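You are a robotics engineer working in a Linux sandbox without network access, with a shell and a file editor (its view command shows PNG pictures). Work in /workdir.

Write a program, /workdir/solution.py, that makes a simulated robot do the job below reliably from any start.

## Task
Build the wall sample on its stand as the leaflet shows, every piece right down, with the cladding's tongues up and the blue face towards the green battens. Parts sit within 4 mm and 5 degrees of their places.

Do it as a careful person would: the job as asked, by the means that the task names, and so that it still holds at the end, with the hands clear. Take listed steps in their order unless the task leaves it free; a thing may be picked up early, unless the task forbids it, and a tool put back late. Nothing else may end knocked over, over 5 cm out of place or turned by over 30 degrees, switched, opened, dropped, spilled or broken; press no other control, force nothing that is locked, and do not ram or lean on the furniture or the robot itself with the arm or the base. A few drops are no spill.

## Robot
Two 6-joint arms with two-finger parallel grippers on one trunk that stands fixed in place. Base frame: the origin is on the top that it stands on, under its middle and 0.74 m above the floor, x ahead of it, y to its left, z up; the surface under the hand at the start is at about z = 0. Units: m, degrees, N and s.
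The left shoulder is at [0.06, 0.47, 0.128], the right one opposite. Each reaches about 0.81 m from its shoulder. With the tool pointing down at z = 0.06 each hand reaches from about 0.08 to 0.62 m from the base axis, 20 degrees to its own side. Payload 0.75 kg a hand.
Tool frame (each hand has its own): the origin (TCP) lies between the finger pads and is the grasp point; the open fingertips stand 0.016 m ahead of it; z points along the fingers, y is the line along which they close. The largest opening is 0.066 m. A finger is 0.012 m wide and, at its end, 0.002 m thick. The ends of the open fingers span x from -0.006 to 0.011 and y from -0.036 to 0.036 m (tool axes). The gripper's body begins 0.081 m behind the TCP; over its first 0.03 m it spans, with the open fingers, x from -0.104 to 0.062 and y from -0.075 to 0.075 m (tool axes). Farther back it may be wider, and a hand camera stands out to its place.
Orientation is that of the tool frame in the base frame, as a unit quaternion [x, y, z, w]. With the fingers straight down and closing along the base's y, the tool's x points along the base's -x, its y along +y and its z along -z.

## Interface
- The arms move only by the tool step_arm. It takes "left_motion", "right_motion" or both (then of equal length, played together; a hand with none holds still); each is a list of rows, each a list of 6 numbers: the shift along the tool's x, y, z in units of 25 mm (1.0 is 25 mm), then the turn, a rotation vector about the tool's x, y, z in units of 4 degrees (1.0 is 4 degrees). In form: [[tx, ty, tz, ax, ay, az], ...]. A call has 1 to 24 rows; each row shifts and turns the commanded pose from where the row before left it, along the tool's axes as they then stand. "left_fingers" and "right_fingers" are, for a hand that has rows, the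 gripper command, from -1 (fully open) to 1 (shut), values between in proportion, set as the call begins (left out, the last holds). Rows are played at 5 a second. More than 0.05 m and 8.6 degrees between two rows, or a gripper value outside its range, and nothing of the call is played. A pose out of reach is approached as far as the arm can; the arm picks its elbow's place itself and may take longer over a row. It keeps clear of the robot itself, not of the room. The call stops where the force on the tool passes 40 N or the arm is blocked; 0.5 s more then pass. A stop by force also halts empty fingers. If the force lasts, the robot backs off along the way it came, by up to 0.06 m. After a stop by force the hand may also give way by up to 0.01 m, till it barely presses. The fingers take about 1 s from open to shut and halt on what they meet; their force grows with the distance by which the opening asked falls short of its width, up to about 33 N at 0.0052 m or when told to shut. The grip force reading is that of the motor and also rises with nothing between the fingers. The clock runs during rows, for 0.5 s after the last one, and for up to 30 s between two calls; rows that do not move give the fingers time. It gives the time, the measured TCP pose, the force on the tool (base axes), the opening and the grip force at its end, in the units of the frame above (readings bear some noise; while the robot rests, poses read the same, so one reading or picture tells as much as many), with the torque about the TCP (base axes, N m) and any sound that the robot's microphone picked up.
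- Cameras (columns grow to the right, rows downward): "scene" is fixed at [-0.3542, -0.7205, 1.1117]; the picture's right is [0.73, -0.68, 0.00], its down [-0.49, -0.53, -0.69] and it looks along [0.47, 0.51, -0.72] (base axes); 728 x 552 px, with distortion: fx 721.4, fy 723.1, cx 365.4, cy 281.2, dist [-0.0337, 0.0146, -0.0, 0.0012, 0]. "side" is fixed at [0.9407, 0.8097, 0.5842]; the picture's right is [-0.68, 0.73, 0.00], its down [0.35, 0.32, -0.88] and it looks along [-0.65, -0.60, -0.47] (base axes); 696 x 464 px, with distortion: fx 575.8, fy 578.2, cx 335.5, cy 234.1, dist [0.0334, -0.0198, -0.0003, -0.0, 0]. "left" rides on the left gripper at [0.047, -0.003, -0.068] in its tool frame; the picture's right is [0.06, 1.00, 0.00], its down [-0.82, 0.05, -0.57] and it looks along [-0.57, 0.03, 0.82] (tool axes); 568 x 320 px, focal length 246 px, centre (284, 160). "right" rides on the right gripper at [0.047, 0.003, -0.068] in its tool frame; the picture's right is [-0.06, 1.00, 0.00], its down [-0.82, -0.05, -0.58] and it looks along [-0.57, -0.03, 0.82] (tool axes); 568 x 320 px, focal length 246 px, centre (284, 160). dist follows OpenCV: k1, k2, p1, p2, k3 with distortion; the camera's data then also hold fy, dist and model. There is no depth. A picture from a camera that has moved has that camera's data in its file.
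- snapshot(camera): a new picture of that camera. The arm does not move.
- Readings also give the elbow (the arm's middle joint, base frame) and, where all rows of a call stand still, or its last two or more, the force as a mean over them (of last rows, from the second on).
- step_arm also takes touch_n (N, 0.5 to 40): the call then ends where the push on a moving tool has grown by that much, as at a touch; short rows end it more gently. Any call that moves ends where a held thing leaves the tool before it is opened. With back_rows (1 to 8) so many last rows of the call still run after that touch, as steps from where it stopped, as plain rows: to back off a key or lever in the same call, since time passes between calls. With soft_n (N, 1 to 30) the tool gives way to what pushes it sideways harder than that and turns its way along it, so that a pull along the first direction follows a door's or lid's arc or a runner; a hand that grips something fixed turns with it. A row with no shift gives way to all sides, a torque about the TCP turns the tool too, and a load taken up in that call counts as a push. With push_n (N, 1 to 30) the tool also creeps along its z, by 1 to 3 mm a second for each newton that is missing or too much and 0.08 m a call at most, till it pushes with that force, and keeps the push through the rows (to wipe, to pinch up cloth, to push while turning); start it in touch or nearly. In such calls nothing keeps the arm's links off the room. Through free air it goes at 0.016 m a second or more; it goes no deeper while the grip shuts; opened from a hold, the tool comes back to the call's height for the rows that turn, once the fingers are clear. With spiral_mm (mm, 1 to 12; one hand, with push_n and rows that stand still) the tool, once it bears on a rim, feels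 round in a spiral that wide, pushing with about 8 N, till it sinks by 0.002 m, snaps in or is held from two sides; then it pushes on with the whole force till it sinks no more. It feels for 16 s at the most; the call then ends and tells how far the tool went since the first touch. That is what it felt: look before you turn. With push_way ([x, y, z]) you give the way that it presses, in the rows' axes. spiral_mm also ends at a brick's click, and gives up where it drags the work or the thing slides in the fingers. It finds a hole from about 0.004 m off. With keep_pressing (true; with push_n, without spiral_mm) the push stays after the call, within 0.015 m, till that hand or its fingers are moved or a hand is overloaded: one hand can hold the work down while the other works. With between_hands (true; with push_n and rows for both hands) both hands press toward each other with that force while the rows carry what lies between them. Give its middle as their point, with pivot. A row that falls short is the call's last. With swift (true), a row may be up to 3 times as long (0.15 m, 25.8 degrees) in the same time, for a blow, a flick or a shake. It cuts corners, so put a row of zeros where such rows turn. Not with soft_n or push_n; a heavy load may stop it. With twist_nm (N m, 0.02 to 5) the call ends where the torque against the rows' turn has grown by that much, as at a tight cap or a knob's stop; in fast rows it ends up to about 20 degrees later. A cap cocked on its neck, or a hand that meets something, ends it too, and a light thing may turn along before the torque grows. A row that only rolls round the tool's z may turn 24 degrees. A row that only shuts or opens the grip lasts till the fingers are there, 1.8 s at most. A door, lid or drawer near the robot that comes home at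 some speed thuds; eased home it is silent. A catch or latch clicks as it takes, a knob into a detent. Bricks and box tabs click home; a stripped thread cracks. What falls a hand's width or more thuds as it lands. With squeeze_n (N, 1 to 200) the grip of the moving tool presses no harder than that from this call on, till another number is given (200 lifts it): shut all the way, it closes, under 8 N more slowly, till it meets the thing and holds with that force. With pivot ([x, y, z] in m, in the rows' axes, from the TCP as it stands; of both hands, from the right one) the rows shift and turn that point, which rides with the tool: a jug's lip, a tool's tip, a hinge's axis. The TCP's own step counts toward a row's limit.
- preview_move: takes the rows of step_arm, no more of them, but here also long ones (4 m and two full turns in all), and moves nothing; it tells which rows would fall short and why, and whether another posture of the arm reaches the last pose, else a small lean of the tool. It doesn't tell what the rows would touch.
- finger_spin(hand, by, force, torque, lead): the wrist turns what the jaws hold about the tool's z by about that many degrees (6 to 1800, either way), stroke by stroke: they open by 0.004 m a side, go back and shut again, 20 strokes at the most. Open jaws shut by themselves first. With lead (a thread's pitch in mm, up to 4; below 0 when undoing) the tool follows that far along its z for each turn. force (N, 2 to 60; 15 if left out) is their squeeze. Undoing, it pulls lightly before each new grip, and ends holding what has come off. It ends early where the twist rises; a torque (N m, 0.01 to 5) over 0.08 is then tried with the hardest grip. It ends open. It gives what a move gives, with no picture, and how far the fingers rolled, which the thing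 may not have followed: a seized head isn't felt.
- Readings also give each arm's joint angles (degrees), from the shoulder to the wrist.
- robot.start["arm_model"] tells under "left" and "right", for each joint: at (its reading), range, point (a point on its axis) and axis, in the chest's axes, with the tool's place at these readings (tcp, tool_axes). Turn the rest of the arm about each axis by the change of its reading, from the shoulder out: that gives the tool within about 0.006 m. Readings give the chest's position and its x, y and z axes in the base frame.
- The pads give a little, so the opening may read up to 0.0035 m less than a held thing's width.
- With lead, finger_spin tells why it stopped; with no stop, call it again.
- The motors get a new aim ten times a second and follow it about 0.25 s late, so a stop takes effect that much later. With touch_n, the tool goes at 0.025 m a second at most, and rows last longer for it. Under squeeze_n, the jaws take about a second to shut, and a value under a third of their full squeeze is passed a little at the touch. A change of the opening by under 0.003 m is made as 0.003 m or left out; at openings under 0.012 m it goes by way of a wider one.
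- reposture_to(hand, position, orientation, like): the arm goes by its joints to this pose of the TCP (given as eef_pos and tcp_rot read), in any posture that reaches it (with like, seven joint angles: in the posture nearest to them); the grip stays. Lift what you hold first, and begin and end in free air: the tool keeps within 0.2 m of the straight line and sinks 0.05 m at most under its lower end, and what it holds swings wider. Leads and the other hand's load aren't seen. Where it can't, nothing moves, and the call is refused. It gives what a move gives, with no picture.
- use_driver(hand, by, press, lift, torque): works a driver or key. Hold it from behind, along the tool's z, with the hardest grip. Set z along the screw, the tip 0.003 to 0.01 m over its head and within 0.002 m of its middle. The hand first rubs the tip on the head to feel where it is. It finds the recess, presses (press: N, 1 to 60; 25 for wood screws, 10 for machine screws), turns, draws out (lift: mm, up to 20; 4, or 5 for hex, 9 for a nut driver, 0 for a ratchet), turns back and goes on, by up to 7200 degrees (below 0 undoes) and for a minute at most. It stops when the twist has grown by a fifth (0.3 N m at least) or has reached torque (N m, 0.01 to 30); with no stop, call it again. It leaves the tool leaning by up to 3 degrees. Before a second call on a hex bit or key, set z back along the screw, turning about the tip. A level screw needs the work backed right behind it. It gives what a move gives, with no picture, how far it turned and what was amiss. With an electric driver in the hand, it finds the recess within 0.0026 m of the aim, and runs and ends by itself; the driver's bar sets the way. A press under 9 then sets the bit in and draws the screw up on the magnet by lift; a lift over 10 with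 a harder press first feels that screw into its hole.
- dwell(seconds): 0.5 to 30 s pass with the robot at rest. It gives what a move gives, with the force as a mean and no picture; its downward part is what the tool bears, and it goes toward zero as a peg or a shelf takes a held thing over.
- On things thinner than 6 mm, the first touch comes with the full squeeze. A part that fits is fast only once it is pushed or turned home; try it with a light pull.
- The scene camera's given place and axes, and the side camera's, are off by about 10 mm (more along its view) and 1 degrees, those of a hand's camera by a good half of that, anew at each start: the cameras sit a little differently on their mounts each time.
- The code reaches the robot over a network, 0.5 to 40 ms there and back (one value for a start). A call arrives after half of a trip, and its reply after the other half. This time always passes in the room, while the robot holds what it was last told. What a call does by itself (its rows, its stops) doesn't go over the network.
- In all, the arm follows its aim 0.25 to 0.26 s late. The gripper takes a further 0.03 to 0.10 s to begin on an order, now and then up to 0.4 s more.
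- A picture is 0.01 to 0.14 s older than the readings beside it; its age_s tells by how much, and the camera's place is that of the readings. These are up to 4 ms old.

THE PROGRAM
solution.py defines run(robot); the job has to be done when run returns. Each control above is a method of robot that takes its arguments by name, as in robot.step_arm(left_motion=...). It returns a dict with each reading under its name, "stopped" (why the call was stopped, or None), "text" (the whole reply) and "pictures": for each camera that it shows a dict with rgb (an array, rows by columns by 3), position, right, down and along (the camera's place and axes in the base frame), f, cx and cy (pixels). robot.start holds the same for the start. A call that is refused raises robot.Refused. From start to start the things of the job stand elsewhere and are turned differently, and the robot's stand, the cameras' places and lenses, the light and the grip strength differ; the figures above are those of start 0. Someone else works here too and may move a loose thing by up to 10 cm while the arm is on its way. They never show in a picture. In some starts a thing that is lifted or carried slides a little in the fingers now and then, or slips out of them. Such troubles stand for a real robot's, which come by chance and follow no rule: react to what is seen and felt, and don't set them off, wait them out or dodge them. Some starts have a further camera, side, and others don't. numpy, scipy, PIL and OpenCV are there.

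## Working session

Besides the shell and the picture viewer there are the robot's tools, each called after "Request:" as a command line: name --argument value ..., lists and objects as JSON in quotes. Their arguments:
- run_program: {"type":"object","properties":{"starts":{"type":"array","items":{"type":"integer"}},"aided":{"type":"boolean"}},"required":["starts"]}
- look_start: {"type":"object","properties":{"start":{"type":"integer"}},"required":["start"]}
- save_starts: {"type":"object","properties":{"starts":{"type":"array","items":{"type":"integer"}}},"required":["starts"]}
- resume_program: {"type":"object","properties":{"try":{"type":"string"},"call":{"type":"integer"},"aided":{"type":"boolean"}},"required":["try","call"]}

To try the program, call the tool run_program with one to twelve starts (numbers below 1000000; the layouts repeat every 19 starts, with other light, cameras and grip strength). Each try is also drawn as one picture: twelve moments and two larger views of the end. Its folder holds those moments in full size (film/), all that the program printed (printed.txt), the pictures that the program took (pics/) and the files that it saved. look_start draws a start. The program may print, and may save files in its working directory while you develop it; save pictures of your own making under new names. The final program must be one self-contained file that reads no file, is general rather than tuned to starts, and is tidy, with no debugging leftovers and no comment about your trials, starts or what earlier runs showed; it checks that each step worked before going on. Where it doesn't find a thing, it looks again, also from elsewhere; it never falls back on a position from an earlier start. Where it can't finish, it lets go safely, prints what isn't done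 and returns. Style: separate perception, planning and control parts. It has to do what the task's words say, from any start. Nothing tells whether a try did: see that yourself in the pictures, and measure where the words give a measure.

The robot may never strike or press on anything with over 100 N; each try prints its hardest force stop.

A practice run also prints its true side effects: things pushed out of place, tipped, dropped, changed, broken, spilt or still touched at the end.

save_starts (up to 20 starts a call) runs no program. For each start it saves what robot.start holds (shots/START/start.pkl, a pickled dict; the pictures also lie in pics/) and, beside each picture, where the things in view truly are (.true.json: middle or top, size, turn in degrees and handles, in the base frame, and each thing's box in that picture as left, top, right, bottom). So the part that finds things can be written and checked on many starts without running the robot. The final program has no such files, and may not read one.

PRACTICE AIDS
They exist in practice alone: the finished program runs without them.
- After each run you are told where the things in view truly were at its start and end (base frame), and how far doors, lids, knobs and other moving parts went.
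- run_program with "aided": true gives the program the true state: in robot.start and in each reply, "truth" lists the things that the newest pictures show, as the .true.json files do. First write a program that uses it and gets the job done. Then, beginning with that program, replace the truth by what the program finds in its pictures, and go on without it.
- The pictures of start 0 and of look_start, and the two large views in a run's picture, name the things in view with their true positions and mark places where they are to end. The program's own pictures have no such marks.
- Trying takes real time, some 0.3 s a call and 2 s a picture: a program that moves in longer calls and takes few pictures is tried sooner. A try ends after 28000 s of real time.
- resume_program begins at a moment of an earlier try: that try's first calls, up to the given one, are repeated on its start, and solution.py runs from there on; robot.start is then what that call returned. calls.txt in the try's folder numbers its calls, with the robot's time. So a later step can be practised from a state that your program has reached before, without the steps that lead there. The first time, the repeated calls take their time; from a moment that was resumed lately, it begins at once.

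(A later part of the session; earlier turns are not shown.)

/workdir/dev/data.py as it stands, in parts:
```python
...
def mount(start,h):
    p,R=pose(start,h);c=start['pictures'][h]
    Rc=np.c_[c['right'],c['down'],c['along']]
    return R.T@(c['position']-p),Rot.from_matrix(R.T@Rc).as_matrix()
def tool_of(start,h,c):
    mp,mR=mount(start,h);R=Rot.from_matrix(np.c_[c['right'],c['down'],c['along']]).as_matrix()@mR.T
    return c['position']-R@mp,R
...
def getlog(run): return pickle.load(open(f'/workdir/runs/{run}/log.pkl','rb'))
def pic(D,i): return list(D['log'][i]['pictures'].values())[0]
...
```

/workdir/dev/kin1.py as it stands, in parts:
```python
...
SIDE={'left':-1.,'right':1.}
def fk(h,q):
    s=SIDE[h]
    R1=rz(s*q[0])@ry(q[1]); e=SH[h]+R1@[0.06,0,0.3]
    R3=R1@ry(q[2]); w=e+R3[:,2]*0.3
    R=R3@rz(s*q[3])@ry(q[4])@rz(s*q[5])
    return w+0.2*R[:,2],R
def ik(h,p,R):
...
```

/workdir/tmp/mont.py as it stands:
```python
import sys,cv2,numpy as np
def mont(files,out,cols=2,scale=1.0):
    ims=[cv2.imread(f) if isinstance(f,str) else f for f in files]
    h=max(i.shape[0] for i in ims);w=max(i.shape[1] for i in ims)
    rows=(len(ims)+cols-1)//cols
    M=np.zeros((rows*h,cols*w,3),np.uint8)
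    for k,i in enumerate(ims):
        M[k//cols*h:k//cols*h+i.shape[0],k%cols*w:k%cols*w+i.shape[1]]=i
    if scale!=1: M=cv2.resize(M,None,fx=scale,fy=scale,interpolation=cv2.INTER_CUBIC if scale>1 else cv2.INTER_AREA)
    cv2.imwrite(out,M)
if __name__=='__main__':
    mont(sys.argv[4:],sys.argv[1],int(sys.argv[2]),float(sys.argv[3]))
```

View /workdir/tmp/a.png

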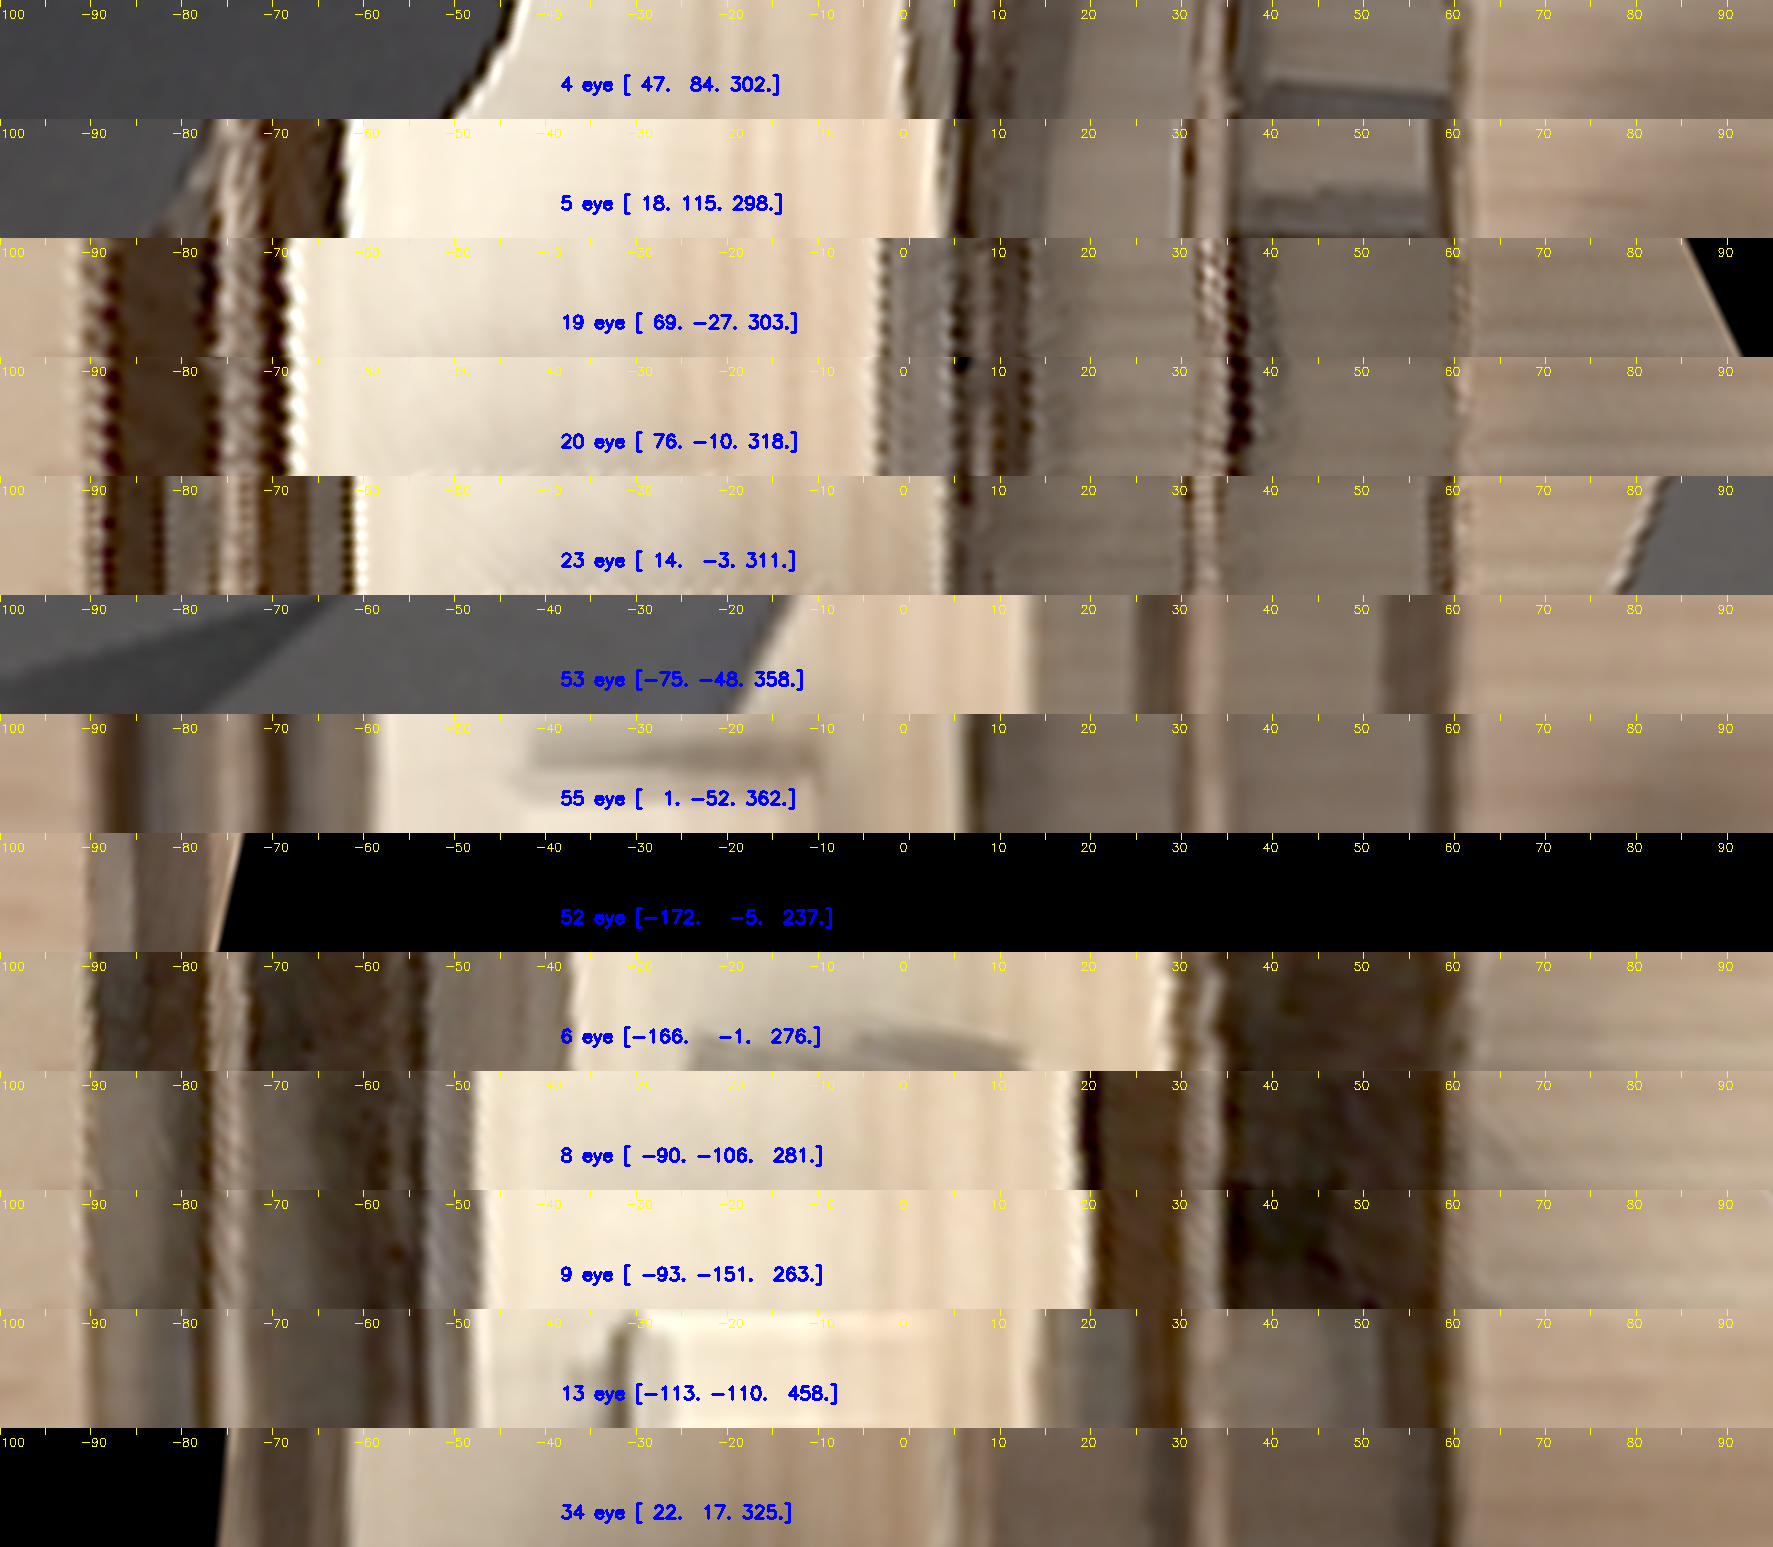

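```bash
cd /workdir
cat > tmp/armfit.py <<'E'
import sys;sys.path[:0]=['dev','tmp']
from data import *
from scipy.optimize import least_squares
np.set_printoptions(suppress=True,linewidth=200,precision=2)
DIMf,runs=pickle.load(open('tmp/ba.pkl','rb'))
def frames(h,q):
    s=SIDE[h];R0=rz(s*q[0]);R1=R0@ry(q[1]);e=SH[h]+R1@[0.06,0,0.3];R2=R1@ry(q[2]);w=e+R2[:,2]*.3;R3=R2@rz(s*q[3]);R4=R3@ry(q[4]);R5=R4@rz(s*q[5])
    return [(SH[h],s*R0[:,2]),(SH[h],R1[:,1]),(e,R2[:,1]),(e,s*R3[:,2]),(w,R4[:,1]),(w,s*R5[:,2])],e,w,R5
def tau(h,q):
    F,e,w,R=frames(h,q)
    M=[(1,0.79,SH[h]+(e-SH[h])*.68),(2,.32,e+(w-e)*.35),(3,.41,e+(w-e)*.67),(4,.115,w+R[:,2]*.047),(5,.59,w+R@[-.015,0,.11])]
    return np.array([sum(m*np.cross(c-o,[0,0,-9.81])@a for k,m,c in M if k>=j) for j,(o,a) in enumerate(F)])
for run,TB,C in runs:
    D=getlog(run)
    for h in ('left','right'):
        mp,mR=mount(D['start'],h);V=[]
        for i,(p,R) in C.items():
            if h in D['log'][i]['pictures']:
                q=ik(h,*tool_of(D['start'],h,pic(D,i)));V.append((q,tau(h,q),p,R))
        if len(V)<10: continue
        for mode in (0,1,2):
            def res(x):
                r=[]
                for q,t,p,R in V:
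                    pp,RR=fk(h,q+np.radians(x[:6]+(mode>0)*x[12:18]*t+(mode>1)*x[18:24]*np.tanh(t/.05)))
                    pc=pp+RR@(mp+x[6:9]/1e3);Rc=RR@Rot.from_rotvec(np.radians(x[9:12])).as_matrix()@mR
                    r+=[(pc-p)*1e3,np.degrees(Rot.from_matrix(Rc@R.T).as_rotvec())*4]
                return np.r_[np.ravel(r),x[:6]/3,x[6:9]/6,x[9:12]/.7,x[12:18]/3,x[18:]/2]
            s=least_squares(res,np.zeros(24),loss='soft_l1');x=s.x;r=s.fun[:-24].reshape(-1,6)
            print(run,h,mode,len(V),'rms mm',r[:,:3].std(0),'deg',r[:,3:].std(0)/4);print('   off',x[:6],'mount',x[6:12],'flex',x[12:18],'lash',x[18:])
E
python3 tmp/armfit.py
```

```text
005_start8 left 0 23 rms mm [1.29 0.7  0.57] deg [0.18 0.16 0.07]
   off [ 1.63  0.2  -0.48 -4.03 -0.3   2.11] mount [-4.2  -1.54 -4.47  0.27 -0.36 -0.08] flex [0. 0. 0. 0. 0. 0.] lash [0. 0. 0. 0. 0. 0.]
005_start8 left 1 23 rms mm [1.38 0.7  0.5 ] deg [0.18 0.12 0.07]
   off [ 1.64  0.22 -1.51 -4.03 -0.25  2.11] mount [-4.23 -1.49 -4.42  0.24 -0.35 -0.08] flex [ 0.   -0.    0.31  0.43 -0.85 -0.3 ] lash [0. 0. 0. 0. 0. 0.]
005_start8 left 2 23 rms mm [1.37 0.68 0.5 ] deg [0.17 0.12 0.07]
   off [ 1.64  0.15 -1.21 -4.03 -0.24  2.13] mount [-4.24 -1.49 -4.36  0.24 -0.35 -0.08] flex [-0.   -0.    0.37  0.51 -0.72 -0.11] lash [-0.    0.07 -0.51 -0.02 -0.02 -1.13]Traceback (most recent call last):
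  File "/workdir/tmp/armfit.py", line 19, in <module>
    q=ik(h,*tool_of(D['start'],h,pic(D,i)));V.append((q,tau(h,q),p,R))
                                                        ~~~^^^^^
  File "/workdir/tmp/armfit.py", line 10, in tau
    F,e,w,R=frames(h,q)
            ~~~~~~^^^^^
  File "/workdir/tmp/armfit.py", line 7, in frames
    s=SIDE[h];R0=rz(s*q[0]);R1=R0@ry(q[1]);e=SH[h]+R1@[0.06,0,0.3];R2=R1@ry(q[2]);w=e+R2[:,2]*.3;R3=R2@rz(s*q[3]);R4=R3@ry(q[4]);R5=R4@rz(s*q[5])
                      ~^^^
TypeError: 'NoneType' object is not subscriptable
```

```bash
cd /workdir; ls; wc -l dev/*.py tmp/*.py; ls runs
```

```text
dev
pics
runs
shots
solution.py
start0
tmp
   52 dev/collect.py
   28 dev/data.py
   27 dev/kin0.py
   46 dev/kin1.py
  130 dev/vis0.py
   30 tmp/armfit.py
   53 tmp/ba.py
   29 tmp/fit1.py
   25 tmp/manual.py
   12 tmp/mont.py
   19 tmp/rect.py
  451 total
002_start3
003_start0
004_start13
004_start8
005_start13
005_start8
006_start13
007_start13
008_start14
```

```bash
cd /workdir; cat dev/kin0.py dev/kin1.py dev/collect.py dev/data.py
```

```text
import numpy as np, pickle, time
from scipy.spatial.transform import Rotation as Rot
def rx(a): return Rot.from_rotvec([a,0,0]).as_matrix()
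def ry(a): return Rot.from_rotvec([0,a,0]).as_matrix()
def rz(a): return Rot.from_rotvec([0,0,a]).as_matrix()
DOWN=np.diag([-1.,1,-1])
SH={'left':np.array([0.06,0.47,0.128]),'right':np.array([0.06,-0.47,0.128])}
CAMP={'left':np.array([0.047,-0.003,-0.068]),'right':np.array([0.047,0.003,-0.068])}
def camR(h):
    s=1 if h=='left' else -1
    M=np.array([[0.06*s,1,0],[-0.82,0.05*s,-0.57],[-0.57,0.03*s,0.82]]).T
    u,_,v=np.linalg.svd(M); return u@v
def look_pose(h,eye,target,down):
    z=np.array(target,float)-eye; z/=np.linalg.norm(z)
    y=np.array(down,float); y-=z*(y@z); y/=np.linalg.norm(y)
    Rc=np.c_[np.cross(y,z),y,z]
    R=Rc@camR(h).T
    return np.array(eye)-R@CAMP[h],R
def pose(r,h): return np.array(r[h+'_eef_pos']),Rot.from_quat(r[h+'_tcp_rot']).as_matrix()
def rows_between(p0,R0,p1,R1,step=0.03,ang=6.):
    rv=Rot.from_matrix(R0.T@R1).as_rotvec()
    n=int(max(1,np.ceil(np.linalg.norm(p1-p0)/step),np.ceil(np.degrees(np.linalg.norm(rv))/ang)))
    rows=[];R=R0
    for i in range(n):
        rows.append(list(R.T@(p1-p0)/n/0.025)+list(np.degrees(rv)/n/4))
        R=R@Rot.from_rotvec(rv/n).as_matrix()
    return [[float(x) for x in r] for r in rows]
from kin0 import *
SIDE={'left':-1.,'right':1.}
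def fk(h,q):
    s=SIDE[h]
    R1=rz(s*q[0])@ry(q[1]); e=SH[h]+R1@[0.06,0,0.3]
    R3=R1@ry(q[2]); w=e+R3[:,2]*0.3
    R=R3@rz(s*q[3])@ry(q[4])@rz(s*q[5])
    return w+0.2*R[:,2],R
def ik(h,p,R):
    s=SIDE[h]
    w=p-0.2*R[:,2]-SH[h]
    phi=np.arctan2(w[1],w[0]); r=np.hypot(w[0],w[1]); d=np.linalg.norm(w)
    L1=np.hypot(0.06,0.3);L2=0.3;off=np.arctan2(0.06,0.3)
    c=(d*d-L1*L1-L2*L2)/(2*L1*L2)
    if abs(c)>1: return None
    b=np.arccos(c)
    a=np.arctan2(r,w[2])-np.arctan2(L2*np.sin(b),L1+L2*np.cos(b))
    q1=a-off;q2=b+off
    M=(rz(phi)@ry(q1+q2)).T@R
    q4=np.arccos(np.clip(M[2,2],-1,1)); q3=np.arctan2(M[1,2],M[0,2]); q5=np.arctan2(M[2,1],-M[2,0])
    return np.array([s*phi,q1,q2,s*q3,q4,s*q5])
def joints(r,h): return np.radians(np.delete(r[h+'_joint angles'],2))
class Arm:
    def __init__(s,robot,h):
        s.robot=robot;s.h=h;s.r=robot.start;s.p,s.R=pose(s.r,h)
    def step(s,p,R,hold=0,step=0.03,**k):
        rows=rows_between(s.p,s.R,p,R,step)+[[0.]*6]*hold
        for i in range(0,len(rows),24):
            s.r=s.robot.step_arm(**{s.h+'_motion':rows[i:i+24]},**k)
        s.p,s.R=np.array(p),R
        return s.r
    def jmove(s,p,R,hold=0):
        q0=ik(s.h,s.p,s.R);q1=ik(s.h,p,R)
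        n=int(np.abs(q1-q0).max()/np.radians(3))+1
        rows=[]
        for i in range(n):
            pp,RR=fk(s.h,q0+(q1-q0)*(i+1)/n)
            rows+=rows_between(s.p,s.R,pp,RR,0.045,8); s.p,s.R=pp,RR
        rows+=[[0.]*6]*hold
        for i in range(0,len(rows),24):
            s.r=s.robot.step_arm(**{s.h+'_motion':rows[i:i+24]})
            if s.r['stopped']: print('STOP',s.r['stopped'])
        return s.r
    def err(s):
        pm,Rm=pose(s.r,s.h)
        return np.round((pm-s.p)*1000,1),np.round(np.degrees(Rot.from_matrix(Rm@s.R.T).as_rotvec()),1),np.round(np.degrees(ik(s.h,pm,Rm)-ik(s.h,s.p,s.R)),2),s.r[s.h+'_force']
from kin1 import *
LIM=np.radians([[-175,175],[-104,70],[14,170],[-170,170],[-100,120],[-170,170]])
def truth_boxes(truth):
    B=[]
    for t in truth:
        c=np.array(t['centre']);s=np.array(t['size'])/2;R=rz(np.radians(t['yaw']))
        if t['tilt']>20: s=np.array([0.08,0.08,t['foot_top_z'][1]/2]);
        B.append((c,R,s))
    return B
HP=np.array([[0,y,z,0.012] for y in(-.035,0,.035) for z in (0.01,-0.02)]+[[0,y,-0.06,0.025] for y in(-.05,0,.05)]+[[x,y,-0.105,0.03] for x in(-.08,-.03,0.03) for y in (-.05,0,.05)]+[[0.047,0,-.068,.02],[0,0,-.16,.05],[0,0,-.2,.05]])
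def clear(h,q,B):
    p,R=fk(h,q)
    P=p+HP[:,:3]@R.T; r=HP[:,3]
    e=SH[h]+rz(SIDE[h]*q[0])@ry(q[1])@[0.06,0,0.3]; w=p-0.2*R[:,2]
    P=np.r_[P,[e+(w-e)*t for t in np.linspace(0,1,5)]]; r=np.r_[r,[0.05]*5]
    d=(P[:,2]-r).min()
    for c,Rb,s in B:
        d=min(d,(np.linalg.norm(np.maximum(np.abs((P-c)@Rb)-s,0),axis=1)-r).min())
    d=min(d,(np.hypot(P[:,0]+0.02,P[:,1])-r-0.06).min())
    d=min(d,(np.hypot(P[:-5,0]-0.06,P[:-5,1]-SH[h][1])-r[:-5]-0.07).min())
    return d
def ok(q): return q is not None and (q>LIM[:,0]).all() and (q<LIM[:,1]).all() and q[4]>0.3
def path_ok(h,q0,q1,B,m=0.025):
    return all(clear(h,q0+(q1-q0)*t,B)>m for t in np.linspace(0.05,1,20))
def goto(A,q,B):
    h=A.h;q0=ik(h,A.p,A.R)
    if path_ok(h,q0,q,B): A.jmove(*fk(h,q),hold=1); return True
    for up in (0.25,0.5):
        a=q0.copy();b=q.copy()
        a[1]=min(a[1],np.radians(5))-up*0.3;b[1]=min(b[1],np.radians(5))-up*0.3;a[2]=min(a[2],1.5-up);b[2]=min(b[2],1.5-up)
        if path_ok(h,q0,a,B,0.015) and path_ok(h,a,b,B) and path_ok(h,b,q,B,0.015):
            A.jmove(*fk(h,a));A.jmove(*fk(h,b));A.jmove(*fk(h,q),hold=1);return True
    return False
def all_truth(robot):
    T={}
    for t in robot.start['truth']: T[(t['name'],tuple(t['centre']))]=t
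    return list(T.values())
def world(truth):
    B=truth_boxes(truth)
    if not any(t['name']=='leaflet' for t in truth): B.append((np.array([0.64,0.05,0.133]),np.eye(3),np.array([0.11,0.42,0.133])))
    return B
def sample_view(h,rng,target,B,dist,el):
    for k in range(3000):
        a=rng.uniform(0,2*np.pi);e=np.radians(rng.uniform(*el));d=rng.uniform(*dist)
        f=np.array([np.cos(a),np.sin(a),0])
        eye=target-f*np.cos(e)*d+[0,0,np.sin(e)*d]
        e2=e-np.radians(12)
        p,R=look_pose(h,eye,eye+f*np.cos(e2)-[0,0,np.sin(e2)],f)
        q=ik(h,p,R)
        if ok(q) and abs(q[3])<1.4 and abs(q[0])<1.5 and clear(h,q,B)>0.03: return q
def park(A,B):
    goto(A,np.radians([-25,-20,75,0,100,0]),B)
from kin1 import *
def mount(start,h):
    p,R=pose(start,h);c=start['pictures'][h]
    Rc=np.c_[c['right'],c['down'],c['along']]
    return R.T@(c['position']-p),Rot.from_matrix(R.T@Rc).as_matrix()
def tool_of(start,h,c):
    mp,mR=mount(start,h);R=Rot.from_matrix(np.c_[c['right'],c['down'],c['along']]).as_matrix()@mR.T
    return c['position']-R@mp,R
import cv2
class Cam:
    def __init__(s,c):
        s.p=np.array(c['position'],float);s.R=Rot.from_matrix(np.c_[c['right'],c['down'],c['along']]).as_matrix()
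        s.f=np.array([c['f'],c.get('fy',c['f'])]);s.c=np.array([c['cx'],c['cy']]);s.dist=np.array(c.get('dist',np.zeros(5)),float);s.rgb=c['rgb']
    def K(s): return np.array([[s.f[0],0,s.c[0]],[0,s.f[1],s.c[1]],[0,0,1]])
    def proj(s,P):
        X=(np.asarray(P,float)-s.p)@s.R
        return cv2.projectPoints(X.reshape(-1,3),np.zeros(3),np.zeros(3),s.K(),s.dist)[0].reshape(-1,2)
def getlog(run): return pickle.load(open(f'/workdir/runs/{run}/log.pkl','rb'))
def pic(D,i): return list(D['log'][i]['pictures'].values())[0]
def zoom(im,x0,y0,x1,y1,k,grid=20,gamma=0.75):
    im=(255*(im/255.)**gamma).astype(np.uint8)
    o=cv2.resize(im[y0:y1,x0:x1,::-1],None,fx=k,fy=k,interpolation=cv2.INTER_CUBIC)
    if grid:
      for x in range(-(-x0//grid)*grid,x1,grid):
        X=int((x-x0+.5)*k);cv2.line(o,(X,0),(X,8),(0,255,255));cv2.putText(o,str(x),(X-12,20),0,0.4,(0,255,255))
      for y in range(-(-y0//grid)*grid,y1,grid):
        Y=int((y-y0+.5)*k);cv2.line(o,(0,Y),(8,Y),(0,255,255));cv2.putText(o,str(y),(10,Y+4),0,0.4,(0,255,255))
    return o
```

```bash
cd /workdir; cat dev/vis0.py; cat tmp/fit1.py
```

```text
"""offline edge fitting with parametric shapes"""
from data import *
from scipy.ndimage import maximum_filter1d, gaussian_filter1d
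DIM=dict(zb=33,zs=64,xs0=-52,xs1=6,ys=76,xp0=-89.8,xp1=-73.1,xo0=-72,xo1=-54.5,xf0=7.4,xf1=33,yl=77.5,xb0=34,xb1=60.6,yb0=25,yb1=64.3,
 xc0=62.4,xc1=88,yc0=67,yc1=79.4,zc=158,xt0=-37.5,xt1=-8,yt0=45.6,yt1=61.6,zt=78,bx=115,by=100,
 sx=29,sy=22.5,sz=124,tx=15,ty=8,tz=145,ix=29,iy=30.5,iz=119,ax=12.5,ay=19,az=158,px=29,py=76,pz=30,hx=17,hy0=43.5,hy1=63.5,
 cx=9.5,cy=76,cz=40,gx=3,gy=73,gz=46,fx=11,fz=172,fb=0,ox=7.5,oz=156,wx=6.25,wz=120,ly=76,
 rz=26,rx0=-100,rx1=100,ry0=-25,ry1=215)
def rect(x0,x1,y0,y1,z): 
    c=[(x0,y0,z),(x1,y0,z),(x1,y1,z),(x0,y1,z)];return [(c[i],c[(i+1)%4]) for i in range(4)]
def boxe(x0,x1,y0,y1,z0,z1):
    return rect(x0,x1,y0,y1,z0)+rect(x0,x1,y0,y1,z1)+[((x,y,z0),(x,y,z1)) for x in(x0,x1) for y in(y0,y1)]
def shape(kind,D):
    globals().update(D);E=[]
    if kind=='sample stand':
        B=[(-bx,bx,-by,by,0,zb),(xs0,xs1,-ys,ys,zb,zs),(xt0,xt1,yt0,yt1,zs,zt),(xt0,xt1,-yt1,-yt0,zs,zt)]
        E=sum([boxe(*b) for b in B],[])
        E+=rect(xp0,xp1,-yl,yl,zb)+rect(xo0,xo1,-yl,yl,zb)+rect(xf0,xf1,-yl,yl,zb)+rect(xb0,xb1,yb0,yb1,zb)+rect(xb0,xb1,-yb1,-yb0,zb)
        for s in(1,-1):
            E+=[((x,s*y,zb),(x,s*y,zc)) for x in(xc0,xc1) for y in(yc0,yc1)]+[((xc0,s*yc1,zc),(xc1,s*yc1,zc))]+[((x,s*yc0,zc),(x,s*yc1,zc)) for x in(xc0,xc1)]
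            o=lambda a,b:(a,b) if s>0 else (-b,-a)
            B+=[(xc0,xc1,*o(yc1-2,yc1),zb,zc),(xc0,xc0+2,*o(yc0,yc1),zb,zc),(xc1-2,xc1,*o(yc0,yc1),zb,zc)]
        B+=[(xt0+2,xt1-2,yt0+2,yt1-2,zs,zt+3),(xt0+2,xt1-2,-yt1+2,-yt0-2,zs,zt+3)]
        return np.array(B)/1e3,np.array(E)/1e3
    if kind=='tenoned stud': B=[(-sx,sx,-sy,sy,0,sz),(-tx,tx,-ty,ty,sz,tz)]
    if kind=='insulation block': B=[(-ix,ix,-iy,iy,0,iz)]
    if kind=='treated batten': B=[(-ax,ax,-ay,ay,0,az)]
    if kind=='top plate': B=[(-px,px,-py,py,0,pz)];E=rect(-hx,hx,hy0,hy1,pz)+rect(-hx,hx,-hy1,-hy0,pz)
    if kind=='cladding board': B=[(-cx,cx,-cy,cy,0,cz),(-gx,gx,-gy,gy,cz,gz)]
    if kind=='fibre board piece': B=[(-fx,fx,-ly,ly,0,fz)];E=rect(fb,fb,-ly,ly,fz)[1:2]+[((fb,y,0),(fb,y,fz)) for y in(-ly,ly)]
    if kind=='strand board piece': B=[(-ox,ox,-ly,ly,0,oz)]
    if kind=='plasterboard piece': B=[(-wx,wx,-ly,ly,0,wz)]
    if kind=='rack': B=[(rx0,rx1,ry0,ry1,0,rz)]
    E=sum([boxe(*b) for b in B],[])+E
    if kind=='tenoned stud': B+=[(-tx+2,tx-2,-ty+2,ty-2,sz,148)]
    return np.array(B)/1e3,np.array(E)/1e3
del rz
def RZ(a): return Rot.from_rotvec([0,0,a]).as_matrix()
def project(c,X):
    x=X[:,:2]/X[:,2:];r2=(x*x).sum(1,keepdims=True);k1,k2,p1,p2,k3=c.dist
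    xy=x[:,:1]*x[:,1:]
    x=x*(1+r2*(k1+r2*(k2+r2*k3)))+2*xy*[p1,p2]+(r2+2*x*x)*[p2,p1]
    return x*c.f+c.c-0.5
def blocked(eye,P,boxes):
    out=np.zeros(len(P),bool)
    for R,t,b in boxes:
        o=(P-t)@R;d=(eye-t)@R-o;d[np.abs(d)<1e-9]=1e-9
        t0=(b[0::2]+3e-4-o)/d;t1=(b[1::2]-3e-4-o)/d
        lo=np.minimum(t0,t1).max(1);hi=np.maximum(t0,t1).min(1)
        out|=(hi>np.maximum(lo,0))&(lo<1)
    return out
def samples(c,bodies,mask,spacing=9):
    """bodies: list of (boxes,edges,R,t)"""
    boxes=[(R,t,b) for B,E,R,t in bodies for b in B]
    O=[]
    for k,(B,E,R,t) in enumerate(bodies):
        W=E@R.T+t;X=(W-c.p)@c.R
        for e in range(len(E)):
            if X[e,:,2].max()<0.03: continue
            dist=np.linalg.norm(X[e].mean(0));L=np.linalg.norm(np.cross(X[e,1]-X[e,0],X[e].mean(0)))/dist
            n=int(min(40,round(L/max(dist*0.85,.05)*c.f[0]/spacing)))
            for s in (np.arange(n)+.5)/max(n,1): O.append((k,e,s,0.35/n,*(W[e,0]+s*(W[e,1]-W[e,0])),*(W[e,1]-W[e,0])))
    O=np.array(O);P=O[:,4:7];T=O[:,7:10]*O[:,3:4]
    X=(P-c.p)@c.R;ok=(X[:,2]>0.03)&(np.abs(X[:,:2]/X[:,2:]).max(1)<1.3);O,P,T,X=O[ok],P[ok],T[ok],X[ok]
    uv=project(c,X);h=project(c,X+T@c.R)-uv;H,W=mask.shape
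    ok=(uv>3).all(1)&(uv[:,0]<W-4)&(uv[:,1]<H-4);O,P,T,X,uv,h=O[ok],P[ok],T[ok],X[ok],uv[ok],h[ok]
    ok=~mask[uv[:,1].astype(int),uv[:,0].astype(int)]&~blocked(c.p,P+T,boxes)&~blocked(c.p,P-T,boxes)
    O,P,X,uv,h=O[ok],P[ok],X[ok],uv[ok],h[ok]
    L=np.linalg.norm(h,axis=1);t=h/L[:,None];n=np.c_[-t[:,1],t[:,0]]
    d=uv[None]-uv[:,None];dn=np.abs((d*n[:,None]).sum(2));dt=np.abs((d*t[:,None]).sum(2))
    same=(O[:,0,None]==O[:,0])&(O[:,1,None]==O[:,1])
    gap=np.where((dt<spacing*.75)&(np.abs(t@t.T)>.9)&~same,dn,99).min(1) if len(O) else np.zeros(0)
    # gradient of normal offset w.r.t. world point
    g=np.c_[n*c.f/X[:,2:],-(n*c.f*X[:,:2]).sum(1)/X[:,2]**2]@c.R.T
    return dict(k=O[:,0].astype(int),e=O[:,1].astype(int),s=O[:,2],P=P,uv=uv,h=h,n=n,g=g,gap=gap)
def profiles(img,S,R):
    d=np.arange(-R-1,R+2);a=np.linspace(-1,1,5)
    m=(S['uv'][:,None,None]+d[None,:,None,None]*S['n'][:,None,None]+a[None,None,:,None]*S['h'][:,None,None]).astype(np.float32)
    N=len(m);v=cv2.remap(img,m.reshape(N,-1,2),None,cv2.INTER_LINEAR,borderMode=cv2.BORDER_REPLICATE).reshape(N,len(d),5,3).mean(2)
    df=v[:,2:]-v[:,:-2];g=np.linalg.norm(df,axis=2)
    rel=g/((v[:,2:]+v[:,:-2]).mean(2)/2+0.15)
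    pk=np.zeros_like(g,bool);pk[:,1:-1]=(g[:,1:-1]>g[:,:-2])&(g[:,1:-1]>=g[:,2:])
    off=np.zeros_like(g);off[:,1:-1]=0.5*(g[:,2:]-g[:,:-2])/np.maximum(2*g[:,1:-1]-g[:,2:]-g[:,:-2],1e-6)
    conf=pk*rel**2/(rel**2+0.2**2)
    return d[1:-1]+np.clip(off,-.5,.5),conf,np.sign(df.sum(2))
def search(J,pos,conf,rng,n=20000,keep=12):
    """J whitened by the prior"""
    R=(pos.shape[1]-1)//2;N=len(J);idx=np.arange(N)*pos.shape[1]
    def field(w):
        k=np.exp(-0.5*(np.arange(-R,R+1)[:,None]-np.arange(-R,R+1))**2/w**2)
        return (conf[:,:,None]*k[None]).max(1).astype(np.float32)
    def score(Z,F):
        D=np.clip(np.rint(Z@J.T).astype(np.int32)+R,0,2*R)
        return F.ravel()[D+idx].sum(1)-0.5*(Z*Z).sum(1)
    Z=rng.normal(size=(n,J.shape[1]));F=field(2.5)
    Z=Z[np.argsort(-score(Z,F))[:60]]
    best=[]
    for w in (3,2,1.5,1.2,1):
        r=pos[None]-(Z@J.T)[:,:,None];W=conf*np.exp(-0.5*r*r/w**2);j=W.argmax(2)[...,None]
        ww=np.take_along_axis(W,j,2)[...,0];y=np.take_along_axis(np.broadcast_to(pos,r.shape),j,2)[...,0]
        A=np.einsum('zn,ni,nj->zij',ww/w**2,J,J)+np.eye(J.shape[1])
        Z=np.linalg.solve(A,((ww*y/w**2)@J)[...,None])[...,0]
    sc=ww.sum(1)-0.5*(Z*Z).sum(1)
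    return Z[sc.argmax()],sc.max()
def assoc(pos,conf,w=1.2):
    W=conf*np.exp(-0.5*pos**2/w**2);j=W.argmax(1);i=np.arange(len(j))
    return pos[i,j],W[i,j],j
def camJ(c,S): return np.c_[-S['g'],-np.cross(S['P']-c.p,S['g'])]
def move(c,d): c.p=c.p+d[:3];c.R=Rot.from_rotvec(d[3:]).as_matrix()@c.R
def fingermask(rgb):
    g=cv2.blur(rgb,(3,3)).astype(float);d=((g.max(2)<85)&(g.max(2)-g.min(2)<16)).astype(np.uint8);d[:70]=0
    d=cv2.morphologyEx(d,cv2.MORPH_OPEN,np.ones((7,7),np.uint8))
    n,l=cv2.connectedComponents(d);keep=np.unique(np.r_[l[-1],l[130:,0],l[130:,-1]]);m=np.isin(l,keep[keep>0])
    return cv2.dilate(m.astype(np.uint8),np.ones((9,9),np.uint8))>0
def truth_bodies(T):
    out=[]
    for t in T:
        if t['name']=='leaflet': continue
        R=RZ(np.radians(t['yaw']));c=np.array(t['centre'])
        if t['tilt']>0: continue
        out.append([t['name'],R,np.array([c[0],c[1],t['foot_top_z'][0]])])
        if t['name'].startswith('fibre'): out.append(['rack',np.eye(3),np.array([c[0],c[1],0])])
    return out
def draw(c,S,y=None,w=None,k=2):
    o=cv2.resize((255*(c.rgb[...,::-1]/255.)**.75).astype(np.uint8),None,fx=k,fy=k,interpolation=cv2.INTER_CUBIC)
    for i,(u,h) in enumerate(zip(S['uv'],S['h'])):
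        col=(0,255,0) if w is None or w[i]>0.25 else (0,0,255)
        if S['gap'][i]<2.5: col=(255,128,0)
        cv2.line(o,tuple((((u-h*.6)+.5)*k*16-8).astype(int)),tuple((((u+h*.6)+.5)*k*16-8).astype(int)),col,1,cv2.LINE_AA,4)
    return o
import sys;sys.path[:0]=['dev','tmp']
from vis0 import *
from mont import mont
rng=np.random.default_rng(0)
SH_={k:shape(k,DIM) for k in ['sample stand','tenoned stud','insulation block','treated batten','top plate','cladding board','fibre board piece','strand board piece','plasterboard piece','rack']}
def fitcam(c,TB,sig):
    bodies=[(*SH_[n],R,t) for n,R,t in TB]
    img=cv2.GaussianBlur(c.rgb.astype(np.float32)/255,(0,0),0.5);m=fingermask(c.rgb) if c.rgb.shape[0]==320 else np.zeros(c.rgb.shape[:2],bool)
    for sc,R in ((1,32),(.25,8),(.1,4)):
        S=samples(c,bodies,m)
        if len(S['k'])<25: return None
        pos,conf,_=profiles(img,S,R)
        z,s=search(camJ(c,S)*sig*sc,pos,conf,rng,20000 if sc==1 else 500);move(c,z*sig*sc)
    S=samples(c,bodies,m)
    if len(S['k'])<25: return None
    y,w,_=assoc(*profiles(img,S,4)[:2]);return S,y,w
if __name__=='__main__':
  ims=[]
  for run in ('005_start8','005_start13'):
    D=getlog(run);TB=truth_bodies(D['truth']);out={}
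    for i in range(len(D['log'])):
        c=Cam(pic(D,i));c0=Cam(pic(D,i))
        r=fitcam(c,TB,np.r_[[.006]*3,[.035]*3])
        if r is None: continue
        S,y,w=r;out[i]=(c.p,c.R,w.mean(),len(w))
        print(i,len(w),w.mean().round(2),((c.p-c0.p)*1e3).round(0),np.degrees(Rot.from_matrix(c.R@c0.R.T).as_rotvec()).round(1),end=' | ')
        if run=='005_start8' and i in(4,13,17,19,36,39,48,26,54): ims.append(draw(c,S,y,w,1.15))
    pickle.dump(out,open(f'tmp/cams_{run}.pkl','wb'))
  mont(ims,'tmp/a.png',3)
```

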